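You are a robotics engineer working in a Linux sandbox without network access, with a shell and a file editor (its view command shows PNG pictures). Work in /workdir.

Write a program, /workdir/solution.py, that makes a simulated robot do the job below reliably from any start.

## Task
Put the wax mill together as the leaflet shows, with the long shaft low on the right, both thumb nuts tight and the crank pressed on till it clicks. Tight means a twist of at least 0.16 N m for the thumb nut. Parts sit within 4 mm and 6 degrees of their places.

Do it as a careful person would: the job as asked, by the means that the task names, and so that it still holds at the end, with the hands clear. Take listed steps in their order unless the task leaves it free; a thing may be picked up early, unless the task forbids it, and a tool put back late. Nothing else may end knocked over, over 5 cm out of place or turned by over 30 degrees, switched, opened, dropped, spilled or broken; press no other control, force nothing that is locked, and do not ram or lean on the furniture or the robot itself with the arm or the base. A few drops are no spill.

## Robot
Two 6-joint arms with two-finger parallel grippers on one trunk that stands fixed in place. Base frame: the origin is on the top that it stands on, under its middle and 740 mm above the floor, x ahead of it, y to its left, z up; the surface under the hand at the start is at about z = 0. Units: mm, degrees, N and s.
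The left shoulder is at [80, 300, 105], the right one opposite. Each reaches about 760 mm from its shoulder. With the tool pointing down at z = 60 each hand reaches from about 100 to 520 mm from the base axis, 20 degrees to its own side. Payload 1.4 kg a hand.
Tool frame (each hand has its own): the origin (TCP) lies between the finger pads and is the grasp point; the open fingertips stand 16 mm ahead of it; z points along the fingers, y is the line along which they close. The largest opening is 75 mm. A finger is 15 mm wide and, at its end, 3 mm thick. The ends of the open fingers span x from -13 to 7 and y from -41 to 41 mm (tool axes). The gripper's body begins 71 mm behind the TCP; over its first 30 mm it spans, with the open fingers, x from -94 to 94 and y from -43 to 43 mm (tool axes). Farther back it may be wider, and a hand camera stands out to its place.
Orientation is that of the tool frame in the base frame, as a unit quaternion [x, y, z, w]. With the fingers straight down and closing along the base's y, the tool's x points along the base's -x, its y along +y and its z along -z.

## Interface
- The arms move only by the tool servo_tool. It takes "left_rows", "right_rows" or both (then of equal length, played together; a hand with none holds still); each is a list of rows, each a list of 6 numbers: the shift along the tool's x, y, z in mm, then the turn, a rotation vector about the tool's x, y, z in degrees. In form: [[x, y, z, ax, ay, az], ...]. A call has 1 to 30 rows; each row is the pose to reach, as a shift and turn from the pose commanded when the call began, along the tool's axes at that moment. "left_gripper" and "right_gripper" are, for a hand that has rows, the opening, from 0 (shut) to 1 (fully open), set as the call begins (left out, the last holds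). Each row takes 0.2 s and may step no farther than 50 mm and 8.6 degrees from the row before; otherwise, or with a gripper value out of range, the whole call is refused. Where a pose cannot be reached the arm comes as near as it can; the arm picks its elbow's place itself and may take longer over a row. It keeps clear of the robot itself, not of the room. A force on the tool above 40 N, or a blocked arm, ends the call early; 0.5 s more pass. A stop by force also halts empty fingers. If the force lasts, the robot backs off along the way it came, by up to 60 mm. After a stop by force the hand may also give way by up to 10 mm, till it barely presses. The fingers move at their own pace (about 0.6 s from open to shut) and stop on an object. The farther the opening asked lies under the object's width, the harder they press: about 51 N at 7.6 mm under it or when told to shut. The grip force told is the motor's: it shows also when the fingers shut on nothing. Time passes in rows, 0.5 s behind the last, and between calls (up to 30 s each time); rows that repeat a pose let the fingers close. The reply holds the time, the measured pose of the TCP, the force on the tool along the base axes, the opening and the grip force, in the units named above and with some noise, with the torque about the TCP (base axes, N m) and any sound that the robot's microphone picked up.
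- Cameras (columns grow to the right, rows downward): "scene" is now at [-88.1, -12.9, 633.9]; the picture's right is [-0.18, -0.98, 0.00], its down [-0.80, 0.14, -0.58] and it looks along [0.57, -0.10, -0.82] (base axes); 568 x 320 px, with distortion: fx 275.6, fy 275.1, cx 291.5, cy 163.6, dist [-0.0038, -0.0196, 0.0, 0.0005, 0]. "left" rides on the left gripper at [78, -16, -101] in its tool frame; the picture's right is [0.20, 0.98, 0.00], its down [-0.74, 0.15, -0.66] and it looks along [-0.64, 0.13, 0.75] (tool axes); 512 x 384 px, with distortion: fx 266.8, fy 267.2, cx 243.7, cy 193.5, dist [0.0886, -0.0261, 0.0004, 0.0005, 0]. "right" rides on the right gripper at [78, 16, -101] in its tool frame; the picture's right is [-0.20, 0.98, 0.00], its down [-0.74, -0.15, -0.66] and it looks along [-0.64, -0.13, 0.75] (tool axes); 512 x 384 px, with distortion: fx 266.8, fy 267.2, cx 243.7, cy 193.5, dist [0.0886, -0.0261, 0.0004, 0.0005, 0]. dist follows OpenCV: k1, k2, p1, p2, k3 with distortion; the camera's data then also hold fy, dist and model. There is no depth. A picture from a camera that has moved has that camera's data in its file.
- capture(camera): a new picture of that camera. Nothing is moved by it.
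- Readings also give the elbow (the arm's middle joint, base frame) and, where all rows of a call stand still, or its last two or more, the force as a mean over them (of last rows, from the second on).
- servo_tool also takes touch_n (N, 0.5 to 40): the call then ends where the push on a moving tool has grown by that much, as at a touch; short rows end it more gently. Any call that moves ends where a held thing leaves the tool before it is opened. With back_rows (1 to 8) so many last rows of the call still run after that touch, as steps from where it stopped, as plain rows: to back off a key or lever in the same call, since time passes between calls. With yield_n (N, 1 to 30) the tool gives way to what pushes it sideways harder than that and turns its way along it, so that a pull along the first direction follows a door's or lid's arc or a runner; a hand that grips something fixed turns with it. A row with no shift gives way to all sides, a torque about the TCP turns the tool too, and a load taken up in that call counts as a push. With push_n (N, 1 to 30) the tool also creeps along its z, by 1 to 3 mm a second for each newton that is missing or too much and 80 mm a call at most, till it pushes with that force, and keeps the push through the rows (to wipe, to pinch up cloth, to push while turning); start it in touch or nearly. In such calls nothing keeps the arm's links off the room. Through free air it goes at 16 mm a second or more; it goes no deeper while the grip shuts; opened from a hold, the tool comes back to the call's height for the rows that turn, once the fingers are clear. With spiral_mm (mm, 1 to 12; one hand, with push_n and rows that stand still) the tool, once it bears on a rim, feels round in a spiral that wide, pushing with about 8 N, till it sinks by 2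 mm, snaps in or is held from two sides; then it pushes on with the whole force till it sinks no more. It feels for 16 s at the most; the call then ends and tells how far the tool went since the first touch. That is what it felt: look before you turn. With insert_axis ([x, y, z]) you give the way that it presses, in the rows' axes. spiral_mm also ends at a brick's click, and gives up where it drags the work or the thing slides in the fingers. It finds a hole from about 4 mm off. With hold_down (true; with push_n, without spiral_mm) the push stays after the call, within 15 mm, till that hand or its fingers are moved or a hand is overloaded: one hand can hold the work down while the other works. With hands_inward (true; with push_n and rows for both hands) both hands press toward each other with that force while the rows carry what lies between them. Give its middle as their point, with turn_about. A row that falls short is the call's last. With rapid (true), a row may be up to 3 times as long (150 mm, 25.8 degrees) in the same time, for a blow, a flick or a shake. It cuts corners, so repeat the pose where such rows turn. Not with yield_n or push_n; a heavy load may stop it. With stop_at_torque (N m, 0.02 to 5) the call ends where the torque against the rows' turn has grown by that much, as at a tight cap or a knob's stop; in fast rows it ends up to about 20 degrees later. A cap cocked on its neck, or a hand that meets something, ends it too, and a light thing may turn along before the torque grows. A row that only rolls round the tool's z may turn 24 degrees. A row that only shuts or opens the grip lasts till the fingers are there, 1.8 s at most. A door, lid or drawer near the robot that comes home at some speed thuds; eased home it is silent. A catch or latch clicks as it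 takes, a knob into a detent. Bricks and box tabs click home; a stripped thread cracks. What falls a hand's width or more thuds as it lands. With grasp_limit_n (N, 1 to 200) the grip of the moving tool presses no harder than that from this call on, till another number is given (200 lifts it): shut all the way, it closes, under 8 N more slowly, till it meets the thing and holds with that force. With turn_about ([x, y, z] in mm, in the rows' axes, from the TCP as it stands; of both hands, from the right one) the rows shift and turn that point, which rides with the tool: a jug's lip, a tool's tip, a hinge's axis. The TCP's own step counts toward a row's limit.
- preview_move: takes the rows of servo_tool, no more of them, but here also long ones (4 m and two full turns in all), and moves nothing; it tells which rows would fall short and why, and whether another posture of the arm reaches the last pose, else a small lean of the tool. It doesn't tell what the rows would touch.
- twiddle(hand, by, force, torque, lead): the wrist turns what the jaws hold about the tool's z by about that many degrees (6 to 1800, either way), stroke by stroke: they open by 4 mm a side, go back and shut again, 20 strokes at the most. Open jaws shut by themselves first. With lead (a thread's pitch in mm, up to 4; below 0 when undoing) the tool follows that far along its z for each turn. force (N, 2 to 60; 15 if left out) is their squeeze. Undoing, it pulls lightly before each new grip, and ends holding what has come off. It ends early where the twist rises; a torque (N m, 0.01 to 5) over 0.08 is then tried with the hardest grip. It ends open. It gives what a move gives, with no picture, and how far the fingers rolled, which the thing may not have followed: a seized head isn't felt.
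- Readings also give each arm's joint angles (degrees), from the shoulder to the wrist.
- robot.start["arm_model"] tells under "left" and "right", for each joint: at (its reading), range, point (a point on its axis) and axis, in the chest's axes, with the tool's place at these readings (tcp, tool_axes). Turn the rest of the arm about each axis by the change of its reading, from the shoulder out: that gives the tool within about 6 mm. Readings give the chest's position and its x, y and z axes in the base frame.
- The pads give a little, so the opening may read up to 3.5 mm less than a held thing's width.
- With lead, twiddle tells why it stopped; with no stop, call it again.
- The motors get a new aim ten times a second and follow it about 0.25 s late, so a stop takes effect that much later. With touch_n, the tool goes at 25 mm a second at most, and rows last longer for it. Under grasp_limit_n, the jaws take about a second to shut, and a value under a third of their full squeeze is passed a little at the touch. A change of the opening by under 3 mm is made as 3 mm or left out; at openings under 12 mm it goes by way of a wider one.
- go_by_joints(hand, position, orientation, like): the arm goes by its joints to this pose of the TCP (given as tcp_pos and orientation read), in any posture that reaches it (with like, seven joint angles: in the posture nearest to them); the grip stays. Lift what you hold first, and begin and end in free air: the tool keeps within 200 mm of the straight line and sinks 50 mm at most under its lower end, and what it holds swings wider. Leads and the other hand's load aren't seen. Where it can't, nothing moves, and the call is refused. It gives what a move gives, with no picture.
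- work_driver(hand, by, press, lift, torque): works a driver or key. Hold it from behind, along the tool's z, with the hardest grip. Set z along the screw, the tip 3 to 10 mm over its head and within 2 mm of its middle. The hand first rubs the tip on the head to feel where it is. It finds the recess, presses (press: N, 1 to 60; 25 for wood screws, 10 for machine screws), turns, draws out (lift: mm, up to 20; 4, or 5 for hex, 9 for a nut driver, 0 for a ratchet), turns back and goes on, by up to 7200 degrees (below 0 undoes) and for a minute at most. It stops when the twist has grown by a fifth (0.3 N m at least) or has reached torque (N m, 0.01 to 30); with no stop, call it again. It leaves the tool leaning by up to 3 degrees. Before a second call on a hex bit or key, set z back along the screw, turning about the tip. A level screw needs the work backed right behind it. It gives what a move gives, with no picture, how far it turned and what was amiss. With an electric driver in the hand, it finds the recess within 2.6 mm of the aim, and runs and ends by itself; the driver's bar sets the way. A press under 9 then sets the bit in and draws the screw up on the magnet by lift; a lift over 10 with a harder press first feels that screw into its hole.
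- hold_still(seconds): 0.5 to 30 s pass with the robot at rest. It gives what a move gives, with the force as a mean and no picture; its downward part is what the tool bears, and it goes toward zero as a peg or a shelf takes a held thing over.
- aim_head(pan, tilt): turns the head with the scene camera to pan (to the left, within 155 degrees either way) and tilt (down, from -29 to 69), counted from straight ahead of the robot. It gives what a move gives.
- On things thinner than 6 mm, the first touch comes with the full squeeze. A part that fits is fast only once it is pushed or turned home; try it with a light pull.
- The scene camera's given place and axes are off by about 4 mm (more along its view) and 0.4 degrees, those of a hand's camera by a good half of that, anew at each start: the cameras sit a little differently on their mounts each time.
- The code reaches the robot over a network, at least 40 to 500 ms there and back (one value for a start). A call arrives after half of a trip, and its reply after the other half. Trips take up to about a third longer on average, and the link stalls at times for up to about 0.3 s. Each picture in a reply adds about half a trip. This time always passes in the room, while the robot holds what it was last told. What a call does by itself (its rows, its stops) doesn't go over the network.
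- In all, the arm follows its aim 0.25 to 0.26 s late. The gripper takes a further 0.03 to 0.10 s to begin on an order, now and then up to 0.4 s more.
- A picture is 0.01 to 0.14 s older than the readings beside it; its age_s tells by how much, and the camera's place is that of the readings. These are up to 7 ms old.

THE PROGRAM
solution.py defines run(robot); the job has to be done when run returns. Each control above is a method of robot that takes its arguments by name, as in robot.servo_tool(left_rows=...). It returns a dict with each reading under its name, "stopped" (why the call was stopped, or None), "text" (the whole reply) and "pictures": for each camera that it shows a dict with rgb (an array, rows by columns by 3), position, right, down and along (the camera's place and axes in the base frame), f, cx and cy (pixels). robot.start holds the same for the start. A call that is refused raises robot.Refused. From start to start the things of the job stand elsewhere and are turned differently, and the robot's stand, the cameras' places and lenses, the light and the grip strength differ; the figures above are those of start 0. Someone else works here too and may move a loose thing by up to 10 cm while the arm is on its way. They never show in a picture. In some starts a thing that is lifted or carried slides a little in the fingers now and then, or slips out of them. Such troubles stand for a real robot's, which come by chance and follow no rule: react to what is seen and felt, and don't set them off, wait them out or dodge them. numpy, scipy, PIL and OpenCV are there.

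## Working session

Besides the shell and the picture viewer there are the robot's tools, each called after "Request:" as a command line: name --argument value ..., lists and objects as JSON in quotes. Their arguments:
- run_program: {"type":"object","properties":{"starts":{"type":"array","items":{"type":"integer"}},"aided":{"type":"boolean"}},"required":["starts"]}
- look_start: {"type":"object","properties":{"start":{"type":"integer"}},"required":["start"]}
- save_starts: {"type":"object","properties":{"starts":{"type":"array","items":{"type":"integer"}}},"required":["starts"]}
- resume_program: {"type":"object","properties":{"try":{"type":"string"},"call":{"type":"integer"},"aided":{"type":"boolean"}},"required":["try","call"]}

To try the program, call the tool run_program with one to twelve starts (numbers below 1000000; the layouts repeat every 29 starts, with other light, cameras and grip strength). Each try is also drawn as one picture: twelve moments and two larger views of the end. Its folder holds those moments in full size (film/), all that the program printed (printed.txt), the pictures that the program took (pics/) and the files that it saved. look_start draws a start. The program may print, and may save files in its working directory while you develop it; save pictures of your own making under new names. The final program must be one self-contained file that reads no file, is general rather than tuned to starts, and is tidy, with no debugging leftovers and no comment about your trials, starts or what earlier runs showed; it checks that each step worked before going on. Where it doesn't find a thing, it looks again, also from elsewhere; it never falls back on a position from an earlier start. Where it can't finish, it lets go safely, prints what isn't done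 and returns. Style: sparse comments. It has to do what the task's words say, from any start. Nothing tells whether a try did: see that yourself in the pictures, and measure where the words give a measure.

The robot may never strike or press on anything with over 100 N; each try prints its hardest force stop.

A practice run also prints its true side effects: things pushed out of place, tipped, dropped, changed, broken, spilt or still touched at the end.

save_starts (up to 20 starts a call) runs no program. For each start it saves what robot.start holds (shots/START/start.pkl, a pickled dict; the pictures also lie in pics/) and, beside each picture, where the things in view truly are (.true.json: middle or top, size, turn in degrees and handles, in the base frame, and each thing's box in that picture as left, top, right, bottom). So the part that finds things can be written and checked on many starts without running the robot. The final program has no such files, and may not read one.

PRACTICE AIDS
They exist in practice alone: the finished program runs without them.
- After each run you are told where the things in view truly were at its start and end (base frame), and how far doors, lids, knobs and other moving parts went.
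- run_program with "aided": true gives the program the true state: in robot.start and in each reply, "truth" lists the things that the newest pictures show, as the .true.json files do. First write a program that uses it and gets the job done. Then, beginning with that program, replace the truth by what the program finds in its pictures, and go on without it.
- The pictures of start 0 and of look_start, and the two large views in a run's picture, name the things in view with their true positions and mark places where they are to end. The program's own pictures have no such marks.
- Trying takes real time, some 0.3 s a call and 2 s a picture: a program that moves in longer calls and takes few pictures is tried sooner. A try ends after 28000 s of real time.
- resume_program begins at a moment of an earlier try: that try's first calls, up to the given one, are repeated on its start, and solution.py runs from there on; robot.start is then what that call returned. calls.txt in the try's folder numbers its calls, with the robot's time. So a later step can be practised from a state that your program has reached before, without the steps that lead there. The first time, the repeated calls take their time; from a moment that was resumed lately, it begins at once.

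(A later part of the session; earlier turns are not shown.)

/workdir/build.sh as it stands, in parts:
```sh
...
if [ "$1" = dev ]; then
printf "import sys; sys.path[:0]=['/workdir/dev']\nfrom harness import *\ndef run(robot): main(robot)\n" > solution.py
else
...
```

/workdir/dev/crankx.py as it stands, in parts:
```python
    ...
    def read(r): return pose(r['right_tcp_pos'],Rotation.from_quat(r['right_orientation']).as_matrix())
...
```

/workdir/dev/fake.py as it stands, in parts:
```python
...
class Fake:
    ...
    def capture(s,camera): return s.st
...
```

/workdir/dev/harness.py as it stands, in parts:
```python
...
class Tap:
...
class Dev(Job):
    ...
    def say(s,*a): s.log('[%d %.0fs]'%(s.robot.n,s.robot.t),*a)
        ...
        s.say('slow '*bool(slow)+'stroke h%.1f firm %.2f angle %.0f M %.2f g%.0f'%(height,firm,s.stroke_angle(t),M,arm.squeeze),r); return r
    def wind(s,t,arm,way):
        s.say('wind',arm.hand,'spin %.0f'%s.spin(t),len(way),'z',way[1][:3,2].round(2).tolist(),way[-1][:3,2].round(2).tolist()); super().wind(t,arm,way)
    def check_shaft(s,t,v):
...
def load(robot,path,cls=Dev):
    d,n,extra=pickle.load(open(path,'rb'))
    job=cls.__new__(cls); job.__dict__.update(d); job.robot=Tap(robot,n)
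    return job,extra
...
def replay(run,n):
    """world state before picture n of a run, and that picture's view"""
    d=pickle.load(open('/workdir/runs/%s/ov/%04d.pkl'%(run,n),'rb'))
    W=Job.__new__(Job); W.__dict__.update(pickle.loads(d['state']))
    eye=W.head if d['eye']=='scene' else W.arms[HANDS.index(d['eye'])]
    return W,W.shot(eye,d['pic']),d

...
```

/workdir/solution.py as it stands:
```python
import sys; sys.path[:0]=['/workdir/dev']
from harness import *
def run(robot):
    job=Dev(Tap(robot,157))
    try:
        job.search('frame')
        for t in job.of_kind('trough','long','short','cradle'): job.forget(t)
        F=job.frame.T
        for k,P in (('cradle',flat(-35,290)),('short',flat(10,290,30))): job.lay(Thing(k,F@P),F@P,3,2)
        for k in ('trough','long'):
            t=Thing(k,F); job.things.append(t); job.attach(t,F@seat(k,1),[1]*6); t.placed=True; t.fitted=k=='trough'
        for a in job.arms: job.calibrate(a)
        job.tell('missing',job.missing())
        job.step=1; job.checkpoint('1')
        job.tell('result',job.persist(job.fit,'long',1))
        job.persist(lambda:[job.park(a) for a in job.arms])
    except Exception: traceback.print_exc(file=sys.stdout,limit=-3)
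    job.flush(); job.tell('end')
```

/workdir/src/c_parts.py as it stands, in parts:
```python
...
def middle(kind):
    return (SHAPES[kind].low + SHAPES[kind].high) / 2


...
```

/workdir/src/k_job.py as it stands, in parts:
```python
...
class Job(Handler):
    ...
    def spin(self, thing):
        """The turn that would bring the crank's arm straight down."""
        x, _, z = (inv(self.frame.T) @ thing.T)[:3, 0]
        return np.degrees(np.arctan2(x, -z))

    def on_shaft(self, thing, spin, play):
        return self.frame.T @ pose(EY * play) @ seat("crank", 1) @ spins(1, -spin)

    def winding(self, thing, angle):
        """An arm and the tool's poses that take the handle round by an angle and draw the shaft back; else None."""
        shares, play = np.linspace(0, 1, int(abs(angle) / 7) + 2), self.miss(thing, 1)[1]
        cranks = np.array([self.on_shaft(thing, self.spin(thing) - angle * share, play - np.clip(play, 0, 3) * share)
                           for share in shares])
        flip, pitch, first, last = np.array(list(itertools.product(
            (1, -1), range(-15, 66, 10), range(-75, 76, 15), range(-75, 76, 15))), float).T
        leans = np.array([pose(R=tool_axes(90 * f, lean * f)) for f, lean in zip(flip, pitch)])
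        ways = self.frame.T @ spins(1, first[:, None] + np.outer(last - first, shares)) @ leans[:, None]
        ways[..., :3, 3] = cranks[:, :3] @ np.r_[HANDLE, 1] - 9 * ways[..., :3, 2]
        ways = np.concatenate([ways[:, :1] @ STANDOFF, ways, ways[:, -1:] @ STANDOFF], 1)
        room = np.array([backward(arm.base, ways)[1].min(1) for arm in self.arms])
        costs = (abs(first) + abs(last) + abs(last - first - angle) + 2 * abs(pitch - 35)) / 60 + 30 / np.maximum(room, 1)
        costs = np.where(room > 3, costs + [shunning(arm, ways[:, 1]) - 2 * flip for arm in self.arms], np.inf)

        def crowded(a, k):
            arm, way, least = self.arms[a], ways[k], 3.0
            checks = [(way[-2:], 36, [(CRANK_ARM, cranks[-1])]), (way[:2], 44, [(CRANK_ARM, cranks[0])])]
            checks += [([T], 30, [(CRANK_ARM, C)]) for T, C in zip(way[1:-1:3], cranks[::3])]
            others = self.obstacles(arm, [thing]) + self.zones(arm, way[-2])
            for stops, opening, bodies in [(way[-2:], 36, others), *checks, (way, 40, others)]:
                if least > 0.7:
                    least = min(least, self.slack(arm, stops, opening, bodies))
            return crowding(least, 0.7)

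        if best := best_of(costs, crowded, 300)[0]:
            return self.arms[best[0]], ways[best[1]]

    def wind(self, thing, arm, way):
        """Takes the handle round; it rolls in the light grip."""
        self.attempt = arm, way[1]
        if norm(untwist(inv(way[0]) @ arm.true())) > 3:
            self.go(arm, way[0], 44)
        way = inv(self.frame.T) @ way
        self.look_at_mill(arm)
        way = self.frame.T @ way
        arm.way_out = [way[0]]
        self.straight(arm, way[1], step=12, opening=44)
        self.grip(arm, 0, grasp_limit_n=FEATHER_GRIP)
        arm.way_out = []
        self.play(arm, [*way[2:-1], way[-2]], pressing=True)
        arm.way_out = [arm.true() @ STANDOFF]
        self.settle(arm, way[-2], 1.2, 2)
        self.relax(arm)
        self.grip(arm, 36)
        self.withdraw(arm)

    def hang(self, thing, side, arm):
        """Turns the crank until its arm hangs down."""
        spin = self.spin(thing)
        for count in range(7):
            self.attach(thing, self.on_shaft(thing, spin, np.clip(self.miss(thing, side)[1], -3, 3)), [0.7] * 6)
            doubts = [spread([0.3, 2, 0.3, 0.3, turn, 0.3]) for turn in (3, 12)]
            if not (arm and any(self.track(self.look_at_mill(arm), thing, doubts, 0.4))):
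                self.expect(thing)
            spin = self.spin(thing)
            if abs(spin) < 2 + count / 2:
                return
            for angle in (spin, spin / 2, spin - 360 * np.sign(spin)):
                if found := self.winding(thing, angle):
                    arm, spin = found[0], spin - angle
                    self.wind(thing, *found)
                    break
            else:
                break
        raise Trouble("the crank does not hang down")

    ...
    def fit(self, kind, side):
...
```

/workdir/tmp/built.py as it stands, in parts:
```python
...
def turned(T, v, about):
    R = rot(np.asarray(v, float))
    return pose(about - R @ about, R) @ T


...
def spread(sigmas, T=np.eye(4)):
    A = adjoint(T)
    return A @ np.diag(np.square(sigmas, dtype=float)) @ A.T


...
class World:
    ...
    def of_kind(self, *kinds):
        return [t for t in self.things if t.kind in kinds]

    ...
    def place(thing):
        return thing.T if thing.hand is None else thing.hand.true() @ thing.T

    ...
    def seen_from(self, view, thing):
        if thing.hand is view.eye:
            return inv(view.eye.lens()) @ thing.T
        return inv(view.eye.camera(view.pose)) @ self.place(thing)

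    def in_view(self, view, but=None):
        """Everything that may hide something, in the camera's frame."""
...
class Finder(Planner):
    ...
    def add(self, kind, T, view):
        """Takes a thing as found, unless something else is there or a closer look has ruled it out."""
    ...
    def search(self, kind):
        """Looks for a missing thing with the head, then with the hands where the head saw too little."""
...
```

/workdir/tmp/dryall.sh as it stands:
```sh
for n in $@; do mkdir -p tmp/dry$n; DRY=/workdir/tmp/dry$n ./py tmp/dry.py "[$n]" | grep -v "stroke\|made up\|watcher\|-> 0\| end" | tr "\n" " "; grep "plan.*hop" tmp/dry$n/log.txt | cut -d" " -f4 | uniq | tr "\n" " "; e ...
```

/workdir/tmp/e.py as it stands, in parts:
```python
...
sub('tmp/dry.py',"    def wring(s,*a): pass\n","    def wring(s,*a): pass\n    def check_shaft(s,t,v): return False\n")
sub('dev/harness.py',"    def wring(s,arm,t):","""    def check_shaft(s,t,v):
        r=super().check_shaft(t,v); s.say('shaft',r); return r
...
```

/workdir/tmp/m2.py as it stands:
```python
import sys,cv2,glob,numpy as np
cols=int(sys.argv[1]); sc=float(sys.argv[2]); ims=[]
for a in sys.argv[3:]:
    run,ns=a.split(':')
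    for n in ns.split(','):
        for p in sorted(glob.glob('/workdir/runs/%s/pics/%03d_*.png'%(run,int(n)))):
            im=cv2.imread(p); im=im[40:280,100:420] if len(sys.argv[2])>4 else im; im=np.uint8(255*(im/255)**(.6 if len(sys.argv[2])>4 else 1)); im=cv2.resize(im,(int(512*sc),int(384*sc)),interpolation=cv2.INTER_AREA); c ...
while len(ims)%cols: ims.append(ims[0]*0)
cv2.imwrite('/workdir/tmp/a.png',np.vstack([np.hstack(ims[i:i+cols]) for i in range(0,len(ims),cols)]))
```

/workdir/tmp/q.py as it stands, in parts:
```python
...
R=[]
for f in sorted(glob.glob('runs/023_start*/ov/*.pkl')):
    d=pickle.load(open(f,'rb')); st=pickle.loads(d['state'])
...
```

```bash
cd /workdir; python3 - <<'E'
s=open('solution.py').read()
s=s.replace("    job=Dev(Tap(robot,157))\n","""    tap=Tap(robot,157); base=pickle.load(open('/workdir/shots/0/start.pkl','rb'))
    tap.start={**base,**robot.start,'pictures':{h:tap.capture(camera=h)['pictures'][h] for h in HANDS}}
    job=Dev(tap)
""")
open('solution.py','w').write(s)
E
echo $(( $(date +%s) + 2400 )) > tmp/stop_at
```

```text
(no output)
```

Request:
resume_program --try "034_start1015" --call 157

```text
start 1015: the program ran to its end; ended at 542 s after 90 calls; force stops 0; side effects: none; picture: runs/036_start1015/film.png
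truly, at the start (base frame, mm): copper trough middle [485.0, 151.0, 23.0], turned 81.0 degrees; long shaft roller middle [268.0, 225.0, 30.0], turned 90.0 degrees; short shaft roller middle [358.0, 240.0, 30.0], turned -90.0 degrees; bearing block middle [258.0, -195.0, 15.0], turned -16.0 degrees; bearing block middle [189.0, 30.0, 15.0], turned 56.0 degrees; bridge plate middle [447.0, -315.0, 14.0], turned 89.0 degrees; feed board middle [451.0, -98.0, 6.0], turned -106.0 degrees; thumb nut middle [344.0, -466.0, 9.0], turned -66.0 degrees; mill crank middle [311.0, -293.0, 13.0], turned -27.0 degrees; leaflet middle [634.0, -271.0, 133.0], turned -95.0 degrees
truly, at the end (base frame, mm): copper trough middle [347.0, -50.0, 35.0], turned 90.0 degrees; long shaft roller middle [348.0, -65.0, 90.0], turned 0.0 degrees; short shaft roller middle [358.0, 240.0, 30.0], turned -90.0 degrees; bearing block middle [258.0, -195.0, 15.0], turned -16.0 degrees; bearing block middle [198.0, 37.0, 15.0], turned 67.0 degrees; bridge plate middle [447.0, -315.0, 14.0], turned 89.0 degrees; feed board middle [451.0, -98.0, 6.0], turned -106.0 degrees; thumb nut middle [344.0, -466.0, 9.0], turned -66.0 degrees; thumb nut middle [260.0, -481.0, 9.0], turned -122.0 degrees; mill crank middle [311.0, -293.0, 13.0], turned -27.0 degrees; leaflet middle [634.0, -271.0, 133.0], turned -95.0 degrees
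[179 391s] missing []
[183 396s] TROUBLE the long shaft is on the wrong side ['check_seat', 'check_shaft', 'check_shaft']
[245 531s] result True
[247 542s] end
```

```bash
cd /workdir; grep -v "^    \|held" runs/036_start1015/log.txt | cut -c1-150 | tail -32
```

```text
[166 348s] add frame [352.2 -37.4] 0 up [ 0. -0.  1.] True
[166 348s] add bridge [ 452.7 -304.3] 180 up [0. 0. 1.] True
[166 348s] add crank [ 307.3 -236.8] -25 up [-0. -0.  1.] True
[166 348s] add block [ 263.5 -185.8] 74 up [0. 0. 1.] True
[166 348s] add block [202.7  45.3] 152 up [ 0. -0.  1.] True
[168 360s] add nut [ 267.3 -466.6] 0 up [0. 0. 1.] True
[168 360s] add nut [ 349.4 -451.9] 0 up [-0.  0.  1.] True
[170 367s] add board [455.2 -88.8] 163 up [ 0. -0.  1.] True
[179 391s] missing []
[179 391s] CHECKPOINT 1
[181 394s] check long [True] [-0.4 -0.2  0.3 -0.1  0.  -0.1] TRUE 
[181 394s] shaft False
[183 396s] TROUBLE the long shaft is on the wrong side ['check_seat', 'check_shaft', 'check_shaft']
[183 396s] plan long right w 44 pad [ 0.  0. -4.] z [0.0, -0.34, -0.94] hop [290.8 105. ]
[191 417s] plan long right w 44 pad [-0.   1.2 -2.7] z [0.0, -0.33, -0.94] hop [290.8 105. ]
[191 417s] route long low len 524 high 280 max 186 minx 157 t 0.2
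[197 434s] plan long left w 44 pad [ 0.  0. -4.] z [0.0, -0.42, -0.91] final c0.0
[206 453s] plan long left w 44 pad [ 0.1  0.2 -4.2] z [-0.0, -0.42, -0.91] final c0.0
[206 453s] route long low len 505 high 328 max 189 minx 199 t 0.3
[208 467s] watch True right [  72.5 -245.1  212.7] [-0.23, 0.87, -0.42]
[210 467s] shaft True
[213 472s] shaft True
[216 477s] shaft True
[219 483s] shaft True
[222 488s] shaft True
[225 494s] shaft True
[225 494s] CHECKPOINT at_long1
[245 531s] check long [True, True] [-0.4 -0.5  0.8  0.9  0.  -0.2] TRUE 
[245 531s] shaft True
[245 531s] result True
[247 542s] end
```

```bash
cd /workdir; ./build.sh; wc -l solution.py; head -12 solution.py; cat build.sh; for s in 1025 1027 1029 1032; do echo $s; cat runs/034_start$s/printed.txt | cut -c1-120; done
```

```text
2358 tmp/built.py
2358 solution.py
"""Assembles the wax mill with two arms, guided by model edges fitted to the camera pictures."""
import contextlib
import dataclasses
import functools
import itertools

import cv2
import numpy as np
from scipy import ndimage
from scipy.spatial import ConvexHull
from scipy.spatial.transform import Rotation

#!/bin/bash
# builds the single file; with "dev" installs the harness stub instead
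cd /workdir
if [ "$1" = dev ]; then
printf "import sys; sys.path[:0]=['/workdir/dev']\nfrom harness import *\ndef run(robot): main(robot)\n" > solution.py
else
python3 - <<'P'
import glob,re
t=''.join(re.sub(r'^from [a-k]_\w+ import \*\n','',open(f).read()) for f in sorted(glob.glob('src/[a-k]_*.py')))
open('tmp/built.py','w').write(t)
P
[ "$1" = only ] || cp tmp/built.py solution.py
python3 -m pyflakes tmp/built.py 2>/dev/null; wc -l tmp/built.py; awk 'length>125{print FILENAME": "FNR}' tmp/built.py
fi
1025
Trying again: the nut slipped out of the fingers.
Trying again: the left arm was stopped: stopped in row 1 (left hand): the held thing left the tool; the commanded pose i
The mill is assembled.
1027
Trying again: the nut slipped out of the fingers.
Trying again: the nut slipped out of the fingers.
Trying again: the nut slipped out of the fingers.
Trying again: the nut did not catch the thread.
The mill is assembled.
1029
Trying again: the bridge has slid in the fingers.
The mill is assembled.
1032
Trying again: the nut slipped out of the fingers.
The mill is assembled.
```

```bash
cd /workdir; cp solution.py tmp/fallback_036.py; rm -rf tmp/src_036; cp -r src tmp/src_036; for s in 1025 1027 1032; do echo $s; ls runs/034_start$s/pics | grep png | sort -n | sed 's/.png//; s/_left/l/; s/_right/r/; s/_scene/S/' | awk '{a[NR]=$0} END{for(i=8;i<=NR;i++) if(a[i]~/S/ && a[i-1]!~/S/){for(j=i-5;j<=i+4;j++) printf "%s ",a[j]; print ""}}'; done
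```

```text
1025
432r 443l 444r 454l 455r 469S 471r 473r 477r 480r 
1027
332l 334l 340r 342r 347r 351S 353l 355l 359l 364S 
347r 351S 353l 355l 359l 364S 366S 368S 370S 372r 
1032
011l 014l 018r 021r 024r 028S 030S 032S 034S 036r 
419r 420l 429r 432r 436r 440S 442r 444r 448r 451r 
```

```bash
cd /workdir; ./py tmp/m2.py 6 0.55001 034_start1025:419,422,426,430,432,443,444,454,455 034_start1027:328,332,334,340,342,347,353,355,359,372,374,376,380 034_start1032:429,432,436,442,444,448,451 ; ls runs/034_start1027/pics | grep png | sort -n | sed 's/.png//; s/_left/l/; s/_right/r/; s/_scene/S/' | awk '$0+0>305 && $0+0<470' | tr '\n' ' ';  ls runs/034_start1025/pics | grep png | sort -n | sed 's/.png//; s/_left/l/; s/_right/r/; s/_scene/S/' | awk '$0+0>390 && $0+0<490' | tr '\n' ' '
```

```text
307r 308l 310r 311l 313r 314l 316r 317l 319r 320l 322r 323l 327r 328l 332l 334l 340r 342r 347r 351S 353l 355l 359l 364S 366S 368S 370S 372r 375l 377l 379l 383l 387l 388r 390l 391r 393l 394r 396l 397r 400l 401r 405l 406r 417l 418r 429l 430r 441l 442r 452l 453r 464l 465r 395l 396r 407l 408r 419l 420r 431l 432r 443l 444r 454l 455r 469S 471r 473r 477r 480r 481l 483r 484l 486r 487l 
```

View /workdir/tmp/a.png

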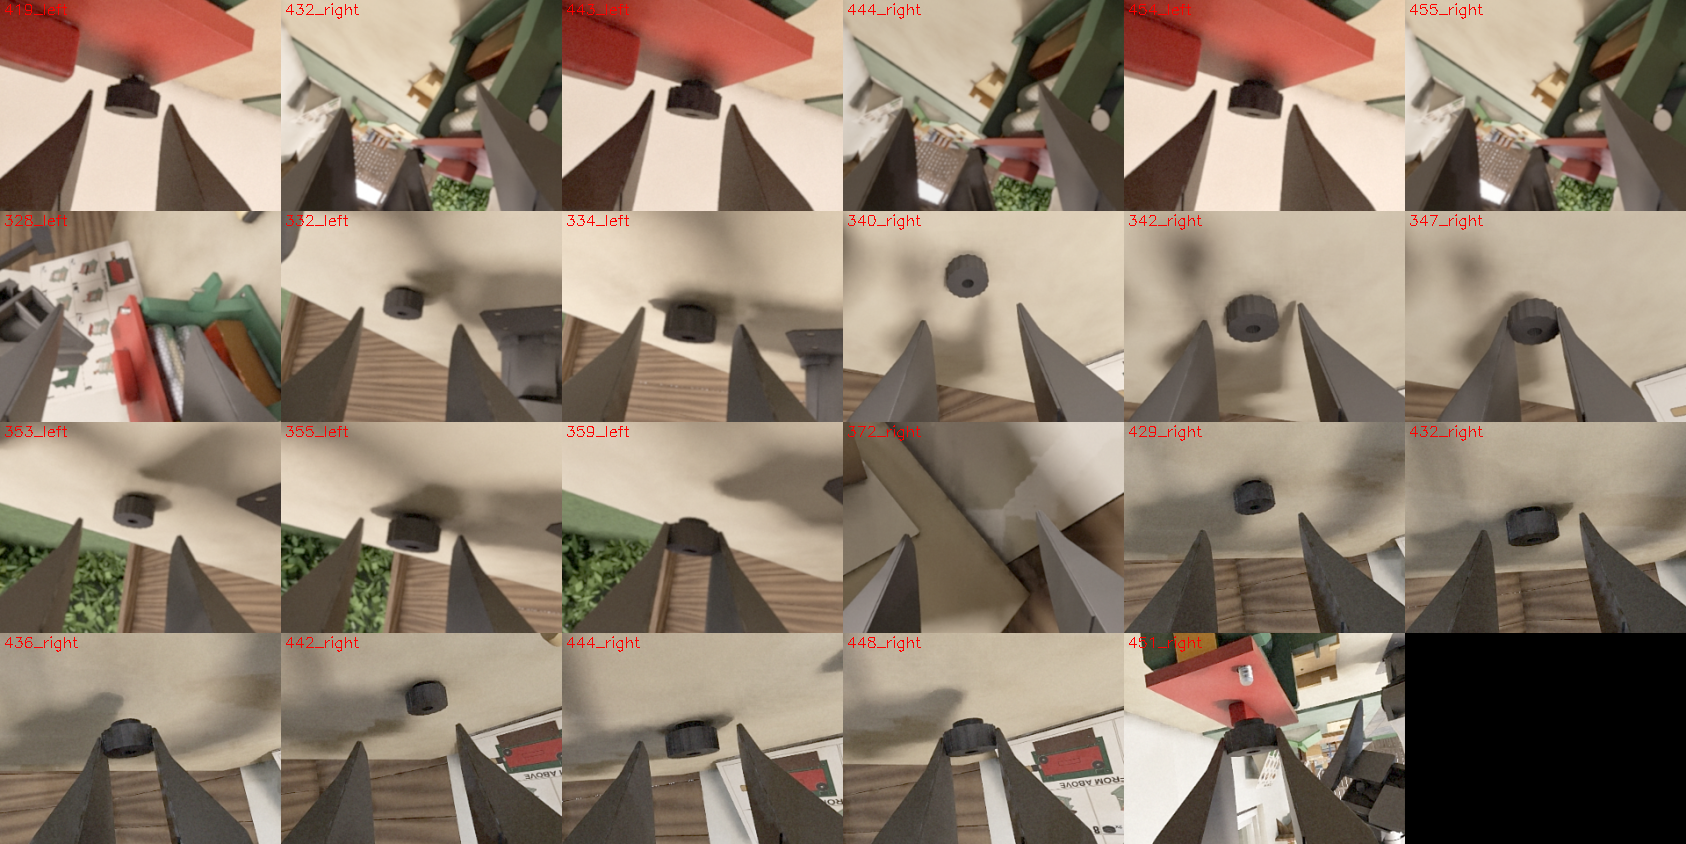

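```bash
cd /workdir; cat > tmp/t.py <<'E'
import os; os.environ['DRY']='1'
from harness import *
import sys
kind=sys.argv[1]; res={'o':[],'t':[]}
c=dict(nut=(0,0,11),block=(0,0,17.9))[kind]
for r in sorted(glob.glob('runs/02[34]_start*')):
    cnt={'o':0,'t':0}
    for f in sorted(glob.glob(r+'/ov/*.pkl')):
        n=int(f[-8:-4])
        if n<150 or n>560: continue
        d=pickle.load(open(f,'rb'))
        if kind not in [k for k,_ in d['items']] or d['eye']=='scene' or 'fra' in d['label'] and cnt['o']>=3: continue
        W,v,d=replay(r[5:],n); T=[T for k,T in d['items'] if k==kind][0]
        t=min(W.of_kind(kind),key=lambda t:norm((W.seen_from(v,t)-T)[:3,3]),default=None)
        if t is None or t.placed or t.hand not in (None,v.eye): continue
        tag='o' if t.hand else 't'
        if cnt[tag]>=4 or tag=='o' and W.place(t)[2,3]>100: continue
        cnt[tag]+=1; others=W.in_view(v,t); s=[]
        for F in (np.eye(4),turned(np.eye(4),EY*180,np.array(c if tag=='o' else middle(kind),float))):
            _,_,share,length=v.fit(t.shape,T@F,spread([1.5,1,2.5,2,4,2]) if tag=='o' else spread([2,2,1,1,1,3]),others); s.append((share,length))
        L=max(s[0][1],s[1][1])+100
        res[tag].append(((s[0][0]-.2)*s[0][1]-(s[1][0]-.2)*s[1][1])/L)
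for k,v in res.items(): print(kind,k,len(v),np.percentile(v,[0,3,10,25,50,75,100]).round(2).tolist())
E
(timeout 550 ./py tmp/t.py nut & timeout 550 ./py tmp/t.py block; wait) 2>&1 | tail
```

```text
block o 69 [-0.03, 0.0, 0.09, 0.13, 0.16, 0.21, 0.3]
block t 90 [0.04, 0.07, 0.1, 0.14, 0.16, 0.2, 0.33]
nut o 71 [-0.03, 0.01, 0.07, 0.11, 0.17, 0.2, 0.27]
nut t 96 [0.01, 0.05, 0.1, 0.12, 0.17, 0.19, 0.28]
```

```bash
cd /workdir; python3 - <<'E'
import ast,re,collections
s=open('solution.py').read(); t=ast.parse(s)
uses=collections.Counter(re.findall(r'[A-Za-z_]\w*',s))
names=set()
for n in ast.walk(t):
    if isinstance(n,(ast.FunctionDef,ast.ClassDef)): names.add(n.name)
    if isinstance(n,ast.Name) and isinstance(n.ctx,ast.Store): names.add(n.id)
    if isinstance(n,ast.Attribute) and isinstance(n.ctx,ast.Store): names.add(n.attr)
print('used once:',[n for n in names if uses[n]<2])
for f in ast.walk(t):
    if isinstance(f,ast.FunctionDef):
        st={n.id for n in ast.walk(f) if isinstance(n,ast.Name) and isinstance(n.ctx,ast.Store)}|{a.arg for a in f.args.args}
        ld={n.id for n in ast.walk(f) if isinstance(n,ast.Name) and isinstance(n.ctx,ast.Load)}
        u=st-ld-{'_','self'}
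        if u: print(f.name,u)
print([l for l in s.split('\n') if re.search(r'open\(|truth|pickle|imwrite|TODO|start \d',l)])
E
grep -n "print(" solution.py; cmp solution.py tmp/built.py && echo same
```

```text
used once: ['run']
on_shaft {'thing'}
wind {'thing'}
[]
2343:        print(f"Trying again: {trouble}.")
2351:        print("Not done: " + ", ".join(kind for kind, _ in STEPS[done:]) if STEPS[done:] else "The mill is assembled.")
same
```

```bash
cd /workdir; sed -i 's/def on_shaft(self, thing, spin, play)/def on_shaft(self, spin, play)/; s/self.on_shaft(thing, /self.on_shaft(/; s/def wind(self, thing, arm, way)/def wind(self, arm, way)/; s/self.wind(thing, \*found)/self.wind(*found)/' src/k_job.py; python3 - <<'E'
s=open('dev/harness.py').read()
s=s.replace("def wind(s,t,arm,way):\n        s.say('wind',arm.hand,'spin %.0f'%s.spin(t),","def wind(s,arm,way):\n        s.say('wind',arm.hand,").replace("super().wind(t,arm,way)","super().wind(arm,way)")
open('dev/harness.py','w').write(s)
E
grep -n "on_shaft\|\.wind(\|def wind(" src/k_job.py; (bash tmp/dryall.sh 21 | cut -c1-300) & (bash tmp/dryall.sh 1 | cut -c1-300); wait; ./build.sh; cp solution.py tmp/fallback_037.py; rm -rf tmp/src_037; cp -r src tmp/src_037
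```

```text
280:    def on_shaft(self, spin, play):
286:        cranks = np.array([self.on_shaft(self.spin(thing) - angle * share, play - np.clip(play, 0, 3) * share)
311:    def wind(self, arm, way):
334:            self.attach(thing, self.on_shaft(spin, np.clip(self.miss(thing, side)[1], -3, 3)), [0.7] * 6)
344:                    self.wind(*found)
start 1 45 s trough nut 
start 21 53 s trough bridge crank 
2358 tmp/built.py
```

Request:
run_program --starts '[1016,1017,1019,1021,1026,1028,1030,1033,1034,1035,1037,1044]'

```text
start 1016: the program ran to its end; ended at 1701 s after 705 calls; force stops 0; side effects: none; picture: runs/037_start1016/film.png
truly, at the start (base frame, mm): copper trough middle [534.0, 35.0, 23.0], turned -168.0 degrees; long shaft roller middle [268.0, 275.0, 30.0], turned 90.0 degrees; short shaft roller middle [358.0, 290.0, 30.0], turned -90.0 degrees; bearing block middle [174.0, -251.0, 15.0], turned -24.0 degrees; bearing block middle [365.0, -481.0, 15.0], turned -16.0 degrees; bridge plate middle [461.0, -222.0, 14.0], turned 113.0 degrees; feed board middle [188.0, -113.0, 6.0], turned -22.0 degrees; thumb nut middle [384.0, -364.0, 9.0], turned -39.0 degrees; mill crank middle [318.0, -258.0, 13.0], turned 17.0 degrees; leaflet middle [644.0, -262.0, 133.0], turned -91.0 degrees
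truly, at the end (base frame, mm): long shaft roller middle [348.0, -15.0, 90.0], turned -180.0 degrees; short shaft roller middle [348.0, -1.0, 134.0], turned 0.0 degrees; bearing block middle [348.0, -71.0, 157.0], turned 90.0 degrees; bridge plate middle [349.0, -1.0, 186.0], turned 90.0 degrees; feed board middle [282.0, 0.0, 108.0], turned -90.0 degrees; thumb nut middle [372.0, 71.0, 189.0], turned -5.0 degrees; thumb nut middle [324.0, -71.0, 189.0], turned -28.0 degrees; mill crank middle [347.0, -131.0, 61.0], turned 179.0 degrees; leaflet middle [644.0, -262.0, 133.0], turned -91.0 degrees
Trying again: the long has slid in the fingers.
Trying again: the long is not where it was.
Trying again: the block slipped out of the fingers.
Trying again: the nut slipped out of the fingers.
Trying again: the nut slipped out of the fingers.
Trying again: the nut slipped out of the fingers.
The mill is assembled.

start 1017: the program ran to its end; ended at 1465 s after 721 calls; force stops 0; side effects: none; picture: runs/037_start1017/film.png
truly, at the start (base frame, mm): copper trough middle [484.0, 143.0, 23.0], turned 6.0 degrees; long shaft roller middle [268.0, 325.0, 30.0], turned 90.0 degrees; short shaft roller middle [358.0, 340.0, 30.0], turned -90.0 degrees; bearing block middle [461.0, -35.0, 15.0], turned 8.0 degrees; bearing block middle [163.0, -45.0, 15.0], turned 34.0 degrees; bridge plate middle [440.0, -223.0, 14.0], turned 84.0 degrees; feed board middle [207.0, 85.0, 6.0], turned -114.0 degrees; thumb nut middle [159.0, -271.0, 9.0], turned 71.0 degrees; mill crank middle [276.0, -176.0, 13.0], turned 24.0 degrees; leaflet middle [631.0, -143.0, 133.0], turned -89.0 degrees
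truly, at the end (base frame, mm): long shaft roller middle [348.0, 35.0, 90.0], turned -180.0 degrees; short shaft roller middle [348.0, 49.0, 134.0], turned 0.0 degrees; bridge plate middle [349.0, 50.0, 186.0], turned 90.0 degrees; feed board middle [281.0, 51.0, 108.0], turned -90.0 degrees; thumb nut middle [324.0, -21.0, 189.0], turned 89.0 degrees; thumb nut middle [372.0, 121.0, 189.0], turned -163.0 degrees; mill crank middle [347.0, -82.0, 61.0], turned 179.0 degrees
Trying again: the bridge is not where it was.
Trying again: the nut slipped out of the fingers.
Trying again: the nut slipped out of the fingers.
The mill is assembled.

start 1019: the program ran to its end; ended at 1343 s after 601 calls; force stops 0; side effects: none; picture: runs/037_start1019/film.png
truly, at the start (base frame, mm): copper trough middle [508.0, 247.0, 23.0], turned -29.0 degrees; long shaft roller middle [268.0, 225.0, 30.0], turned 90.0 degrees; short shaft roller middle [358.0, 240.0, 30.0], turned -90.0 degrees; bearing block middle [375.0, -251.0, 15.0], turned -15.0 degrees; bearing block middle [203.0, -109.0, 15.0], turned 14.0 degrees; bridge plate middle [366.0, -523.0, 14.0], turned -139.0 degrees; feed board middle [522.0, -37.0, 6.0], turned 85.0 degrees; thumb nut middle [140.0, -292.0, 9.0], turned -115.0 degrees; mill crank middle [308.0, -350.0, 13.0], turned 3.0 degrees; leaflet middle [593.0, -388.0, 133.0], turned -94.0 degrees
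truly, at the end (base frame, mm): copper trough middle [348.0, -51.0, 35.0], turned -90.0 degrees; long shaft roller middle [348.0, -65.0, 90.0], turned 180.0 degrees; short shaft roller middle [348.0, -50.0, 134.0], turned 0.0 degrees; bearing block middle [348.0, -121.0, 157.0], turned -90.0 degrees; bridge plate middle [347.0, -51.0, 186.0], turned -90.0 degrees; feed board middle [281.0, -49.0, 108.0], turned 90.0 degrees; thumb nut middle [372.0, 21.0, 189.0], turned 64.0 degrees; thumb nut middle [324.0, -121.0, 189.0], turned -7.0 degrees; mill crank middle [347.0, -181.0, 61.0], turned 180.0 degrees; leaflet middle [593.0, -388.0, 133.0], turned -94.0 degrees
The mill is assembled.

start 1021: the program ran to its end; ended at 1273 s after 615 calls; force stops 0; side effects: none; picture: runs/037_start1021/film.png
truly, at the start (base frame, mm): copper trough middle [527.0, 144.0, 23.0], turned 20.0 degrees; long shaft roller middle [218.0, 175.0, 30.0], turned 90.0 degrees; short shaft roller middle [308.0, 190.0, 30.0], turned -90.0 degrees; bearing block middle [329.0, -242.0, 15.0], turned -128.0 degrees; bearing block middle [410.0, -182.0, 15.0], turned -69.0 degrees; bridge plate middle [317.0, -560.0, 14.0], turned 76.0 degrees; feed board middle [162.0, -109.0, 6.0], turned -100.0 degrees; thumb nut middle [71.0, -491.0, 9.0], turned 96.0 degrees; mill crank middle [330.0, -372.0, 13.0], turned 1.0 degrees; leaflet middle [602.0, -392.0, 133.0], turned -90.0 degrees
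truly, at the end (base frame, mm): copper trough middle [297.0, -101.0, 35.0], turned -90.0 degrees; long shaft roller middle [298.0, -114.0, 90.0], turned 180.0 degrees; short shaft roller middle [298.0, -101.0, 134.0], turned 0.0 degrees; bearing block middle [298.0, -171.0, 157.0], turned 90.0 degrees; bridge plate middle [297.0, -100.0, 186.0], turned -90.0 degrees; feed board middle [231.0, -100.0, 108.0], turned -90.0 degrees; thumb nut middle [322.0, -29.0, 189.0], turned 32.0 degrees; thumb nut middle [274.0, -171.0, 189.0], turned -120.0 degrees; mill crank middle [298.0, -231.0, 61.0], turned 0.0 degrees; leaflet middle [602.0, -392.0, 133.0], turned -90.0 degrees
The mill is assembled.

start 1026: the program ran to its end; ended at 1199 s after 653 calls; force stops 0; side effects: none; picture: runs/037_start1026/film.png
truly, at the start (base frame, mm): copper trough middle [468.0, 245.0, 23.0], turned -109.0 degrees; long shaft roller middle [218.0, 375.0, 30.0], turned 90.0 degrees; short shaft roller middle [308.0, 390.0, 30.0], turned -90.0 degrees; bearing block middle [271.0, -78.0, 15.0], turned -38.0 degrees; bearing block middle [283.0, -284.0, 15.0], turned 89.0 degrees; bridge plate middle [411.0, -283.0, 14.0], turned -104.0 degrees; feed board middle [434.0, 23.0, 6.0], turned -96.0 degrees; thumb nut middle [196.0, -107.0, 9.0], turned 78.0 degrees; thumb nut middle [135.0, -197.0, 9.0], turned 16.0 degrees; mill crank middle [288.0, -203.0, 13.0], turned 13.0 degrees; leaflet middle [595.0, -143.0, 133.0], turned -94.0 degrees
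truly, at the end (base frame, mm): copper trough middle [297.0, 99.0, 35.0], turned 89.0 degrees; long shaft roller middle [298.0, 86.0, 90.0], turned 180.0 degrees; short shaft roller middle [298.0, 100.0, 134.0], turned 0.0 degrees; bridge plate middle [299.0, 100.0, 186.0], turned -90.0 degrees; feed board middle [231.0, 100.0, 108.0], turned -90.0 degrees; thumb nut middle [322.0, 171.0, 189.0], turned 94.0 degrees; thumb nut middle [274.0, 29.0, 189.0], turned 70.0 degrees; mill crank middle [296.0, -30.0, 61.0], turned 180.0 degrees; leaflet middle [595.0, -143.0, 133.0], turned -94.0 degrees
Trying again: the bridge could not be lined up.
The mill is assembled.

start 1028: the program ran to its end; ended at 1170 s after 565 calls; force stops 0; side effects: none; picture: runs/037_start1028/film.png
truly, at the start (base frame, mm): copper trough middle [497.0, 206.0, 23.0], turned 162.0 degrees; long shaft roller middle [268.0, 225.0, 30.0], turned 90.0 degrees; short shaft roller middle [358.0, 240.0, 30.0], turned -90.0 degrees; bearing block middle [148.0, -49.0, 15.0], turned 159.0 degrees; bearing block middle [145.0, -138.0, 15.0], turned 35.0 degrees; bridge plate middle [474.0, -270.0, 14.0], turned 74.0 degrees; feed board middle [587.0, -43.0, 6.0], turned -30.0 degrees; thumb nut middle [147.0, -492.0, 9.0], turned 149.0 degrees; mill crank middle [197.0, -222.0, 13.0], turned -6.0 degrees; leaflet middle [667.0, -353.0, 133.0], turned -91.0 degrees
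truly, at the end (base frame, mm): copper trough middle [348.0, -49.0, 35.0], turned 91.0 degrees; long shaft roller middle [348.0, -65.0, 90.0], turned -180.0 degrees; short shaft roller middle [348.0, -50.0, 134.0], turned 0.0 degrees; bearing block middle [348.0, 21.0, 157.0], turned -90.0 degrees; bearing block middle [348.0, -121.0, 157.0], turned -90.0 degrees; bridge plate middle [349.0, -50.0, 186.0], turned 90.0 degrees; feed board middle [281.0, -49.0, 108.0], turned 90.0 degrees; thumb nut middle [324.0, -121.0, 189.0], turned 84.0 degrees; thumb nut middle [372.0, 21.0, 189.0], turned -77.0 degrees; mill crank middle [347.0, -181.0, 61.0], turned 180.0 degrees; leaflet middle [667.0, -353.0, 133.0], turned -91.0 degrees
The mill is assembled.

start 1030: the program ran to its end; ended at 1290 s after 609 calls; force stops 0; side effects: none; picture: runs/037_start1030/film.png
truly, at the start (base frame, mm): copper trough middle [524.0, 184.0, 23.0], turned 179.0 degrees; long shaft roller middle [268.0, 325.0, 30.0], turned 90.0 degrees; short shaft roller middle [358.0, 340.0, 30.0], turned -90.0 degrees; bearing block middle [205.0, -113.0, 15.0], turned -86.0 degrees; bearing block middle [471.0, -126.0, 15.0], turned -4.0 degrees; bridge plate middle [428.0, -250.0, 14.0], turned -90.0 degrees; feed board middle [199.0, 89.0, 6.0], turned -115.0 degrees; thumb nut middle [340.0, -355.0, 9.0], turned -171.0 degrees; mill crank middle [328.0, -141.0, 13.0], turned 4.0 degrees; leaflet middle [647.0, -246.0, 133.0], turned -89.0 degrees
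truly, at the end (base frame, mm): long shaft roller middle [348.0, 36.0, 90.0], turned 180.0 degrees; short shaft roller middle [348.0, 50.0, 134.0], turned 0.0 degrees; bearing block middle [348.0, -21.0, 157.0], turned -90.0 degrees; bridge plate middle [347.0, 50.0, 186.0], turned -90.0 degrees; feed board middle [282.0, 49.0, 108.0], turned -90.0 degrees; thumb nut middle [324.0, -21.0, 189.0], turned 161.0 degrees; thumb nut middle [372.0, 121.0, 189.0], turned -149.0 degrees; mill crank middle [347.0, -81.0, 61.0], turned 179.0 degrees
The mill is assembled.

start 1033: the program ran to its end; ended at 1261 s after 609 calls; force stops 0; side effects: none; picture: runs/037_start1033/film.png
truly, at the start (base frame, mm): copper trough middle [584.0, 216.0, 23.0], turned -150.0 degrees; long shaft roller middle [268.0, 325.0, 30.0], turned 90.0 degrees; short shaft roller middle [358.0, 340.0, 30.0], turned -90.0 degrees; bearing block middle [205.0, 141.0, 15.0], turned -97.0 degrees; bearing block middle [135.0, -463.0, 15.0], turned -117.0 degrees; bridge plate middle [441.0, -202.0, 14.0], turned -94.0 degrees; feed board middle [134.0, 29.0, 6.0], turned 98.0 degrees; thumb nut middle [84.0, -178.0, 9.0], turned -115.0 degrees; thumb nut middle [391.0, -426.0, 9.0], turned 123.0 degrees; mill crank middle [309.0, -233.0, 13.0], turned 3.0 degrees; leaflet middle [624.0, -239.0, 133.0], turned -98.0 degrees
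truly, at the end (base frame, mm): long shaft roller middle [348.0, 35.0, 90.0], turned -180.0 degrees; short shaft roller middle [348.0, 49.0, 134.0], turned 0.0 degrees; bearing block middle [348.0, -21.0, 157.0], turned -90.0 degrees; bridge plate middle [349.0, 50.0, 186.0], turned -90.0 degrees; feed board middle [281.0, 50.0, 108.0], turned 90.0 degrees; thumb nut middle [372.0, 121.0, 189.0], turned -8.0 degrees; thumb nut middle [324.0, -21.0, 189.0], turned 166.0 degrees; mill crank middle [347.0, -82.0, 61.0], turned 180.0 degrees; leaflet middle [624.0, -239.0, 133.0], turned -98.0 degrees
The mill is assembled.

start 1034: the program ran to its end; ended at 1197 s after 639 calls; force stops 0; side effects: none; picture: runs/037_start1034/film.png
truly, at the start (base frame, mm): copper trough middle [517.0, 244.0, 23.0], turned -104.0 degrees; long shaft roller middle [268.0, 275.0, 30.0], turned 90.0 degrees; short shaft roller middle [358.0, 290.0, 30.0], turned -90.0 degrees; bearing block middle [281.0, -294.0, 15.0], turned -108.0 degrees; bearing block middle [225.0, -16.0, 15.0], turned -145.0 degrees; bridge plate middle [469.0, -276.0, 14.0], turned 94.0 degrees; feed board middle [566.0, 65.0, 6.0], turned -97.0 degrees; thumb nut middle [358.0, -324.0, 9.0], turned 62.0 degrees; thumb nut middle [385.0, -522.0, 9.0], turned -175.0 degrees; mill crank middle [273.0, -171.0, 13.0], turned -21.0 degrees; leaflet middle [662.0, -299.0, 133.0], turned -90.0 degrees
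truly, at the end (base frame, mm): long shaft roller middle [348.0, -15.0, 90.0], turned -180.0 degrees; short shaft roller middle [348.0, -1.0, 134.0], turned 0.0 degrees; bearing block middle [348.0, -71.0, 157.0], turned -90.0 degrees; bridge plate middle [347.0, -1.0, 186.0], turned 90.0 degrees; feed board middle [280.0, 1.0, 108.0], turned -90.0 degrees; thumb nut middle [372.0, 71.0, 189.0], turned 89.0 degrees; thumb nut middle [324.0, -71.0, 189.0], turned -128.0 degrees; mill crank middle [347.0, -131.0, 61.0], turned 179.0 degrees
Trying again: the long has slid in the fingers.
The mill is assembled.

start 1035: the program ran to its end; ended at 1123 s after 615 calls; force stops 0; side effects: none; picture: runs/037_start1035/film.png
truly, at the start (base frame, mm): copper trough middle [520.0, 337.0, 23.0], turned -49.0 degrees; long shaft roller middle [268.0, 325.0, 30.0], turned 90.0 degrees; short shaft roller middle [358.0, 340.0, 30.0], turned -90.0 degrees; bearing block middle [506.0, 58.0, 15.0], turned -51.0 degrees; bearing block middle [462.0, -164.0, 15.0], turned -148.0 degrees; bridge plate middle [402.0, -360.0, 14.0], turned -10.0 degrees; feed board middle [166.0, 66.0, 6.0], turned -106.0 degrees; thumb nut middle [96.0, -162.0, 9.0], turned -79.0 degrees; mill crank middle [356.0, -150.0, 13.0], turned 34.0 degrees; leaflet middle [623.0, -278.0, 133.0], turned -88.0 degrees
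truly, at the end (base frame, mm): long shaft roller middle [348.0, 35.0, 90.0], turned -180.0 degrees; short shaft roller middle [348.0, 49.0, 134.0], turned 0.0 degrees; bridge plate middle [347.0, 50.0, 186.0], turned 90.0 degrees; feed board middle [280.0, 49.0, 108.0], turned -90.0 degrees; thumb nut middle [372.0, 121.0, 189.0], turned -19.0 degrees; thumb nut middle [324.0, -21.0, 189.0], turned 46.0 degrees; mill crank middle [348.0, -82.0, 61.0], turned 177.0 degrees; leaflet middle [623.0, -278.0, 133.0], turned -88.0 degrees
The mill is assembled.

start 1037: the program ran to its end; ended at 1277 s after 676 calls; force stops 0; side effects: none; picture: runs/037_start1037/film.png
truly, at the start (base frame, mm): copper trough middle [557.0, 94.0, 23.0], turned 174.0 degrees; long shaft roller middle [218.0, 175.0, 30.0], turned 90.0 degrees; short shaft roller middle [308.0, 190.0, 30.0], turned -90.0 degrees; bearing block middle [267.0, -523.0, 15.0], turned -96.0 degrees; bearing block middle [226.0, -323.0, 15.0], turned 113.0 degrees; bridge plate middle [393.0, -383.0, 14.0], turned -88.0 degrees; feed board middle [493.0, -119.0, 6.0], turned -161.0 degrees; thumb nut middle [45.0, -475.0, 9.0], turned -70.0 degrees; mill crank middle [244.0, -417.0, 13.0], turned -11.0 degrees; leaflet middle [589.0, -405.0, 133.0], turned -88.0 degrees
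truly, at the end (base frame, mm): copper trough middle [297.0, -100.0, 35.0], turned 90.0 degrees; long shaft roller middle [298.0, -115.0, 90.0], turned -180.0 degrees; short shaft roller middle [298.0, -101.0, 134.0], turned 0.0 degrees; bearing block middle [298.0, -171.0, 157.0], turned -90.0 degrees; bridge plate middle [299.0, -100.0, 186.0], turned -90.0 degrees; feed board middle [230.0, -99.0, 108.0], turned -90.0 degrees; thumb nut middle [322.0, -29.0, 189.0], turned 33.0 degrees; thumb nut middle [274.0, -171.0, 189.0], turned 52.0 degrees; mill crank middle [298.0, -231.0, 61.0], turned 1.0 degrees; leaflet middle [589.0, -405.0, 133.0], turned -88.0 degrees
The mill is assembled.

start 1044: the program ran to its end; ended at 1399 s after 587 calls; force stops 0; side effects: none; picture: runs/037_start1044/film.png
truly, at the start (base frame, mm): copper trough middle [485.0, 151.0, 23.0], turned 81.0 degrees; long shaft roller middle [268.0, 225.0, 30.0], turned 90.0 degrees; short shaft roller middle [358.0, 240.0, 30.0], turned -90.0 degrees; bearing block middle [258.0, -195.0, 15.0], turned -16.0 degrees; bearing block middle [189.0, 30.0, 15.0], turned 56.0 degrees; bridge plate middle [447.0, -315.0, 14.0], turned 89.0 degrees; feed board middle [451.0, -98.0, 6.0], turned -106.0 degrees; thumb nut middle [344.0, -466.0, 9.0], turned -66.0 degrees; mill crank middle [311.0, -293.0, 13.0], turned -27.0 degrees; leaflet middle [634.0, -271.0, 133.0], turned -95.0 degrees
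truly, at the end (base frame, mm): long shaft roller middle [348.0, -64.0, 90.0], turned -180.0 degrees; short shaft roller middle [348.0, -50.0, 134.0], turned 0.0 degrees; bearing block middle [348.0, -121.0, 157.0], turned -90.0 degrees; bridge plate middle [349.0, -50.0, 186.0], turned 90.0 degrees; feed board middle [280.0, -50.0, 108.0], turned -90.0 degrees; thumb nut middle [372.0, 21.0, 189.0], turned -88.0 degrees; thumb nut middle [324.0, -121.0, 189.0], turned -69.0 degrees; mill crank middle [347.0, -180.0, 61.0], turned 180.0 degrees; leaflet middle [634.0, -271.0, 133.0], turned -95.0 degrees
Trying again: the long has slid in the fingers.
The mill is assembled.
```

```bash
cd /workdir; cmp solution.py runs/037_start1016/solution.py && echo "solution.py is the version that was run"; ls runs/037_start1016/film | tr '\n' ' '; cat > tmp/t.py <<'E'
import cv2,glob,numpy as np
ims=[]
for r in sorted(glob.glob('/workdir/runs/037_start*')):
    p=sorted(glob.glob(r+'/film/*.png'))
    p=[q for q in p if 'end' not in q.split('/')[-1]][-1]
    im=cv2.imread(p); h,w=im.shape[:2]
    b,g,rr=[im[...,k].astype(int) for k in range(3)]
    red=(rr>1.9*g)&(rr>1.9*b)&(rr>90); red[:,:w//4]=0; red[:,3*w//4:]=0
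    n,lab,st,c=cv2.connectedComponentsWithStats(np.uint8(red)); x,y=c[1+st[1:,4].argmax()].astype(int); s=w//9
    crop=cv2.copyMakeBorder(im,2*s,2*s,2*s,2*s,0)[y+2*s-s//2:y+2*s+s,x+s+s//6:x+3*s+s//6]
    crop=cv2.resize(crop,(400,300),interpolation=cv2.INTER_CUBIC); cv2.putText(crop,r[-4:],(4,18),0,.6,(0,0,255),2); ims.append(crop)
print(im.shape,p)
cv2.imwrite('/workdir/tmp/a.png',np.vstack([np.hstack(ims[i:i+4]) for i in range(0,12,4)]))
E
./py tmp/t.py
```

```text
solution.py is the version that was run
00_0s.png 01_49s.png 02_114s.png 03_183s.png 04_286s.png 05_430s.png 06_665s.png 07_821s.png 08_1015s.png 09_1145s.png 10_1417s.png 11_1701s.png Traceback (most recent call last):
  File "/workdir/tmp/t.py", line 9, in <module>
    n,lab,st,c=cv2.connectedComponentsWithStats(np.uint8(red)); x,y=c[1+st[1:,4].argmax()].astype(int); s=w//9
                                                                        ~~~~~~~~~~~~~~~^^
ValueError: attempt to get argmax of an empty sequence
```

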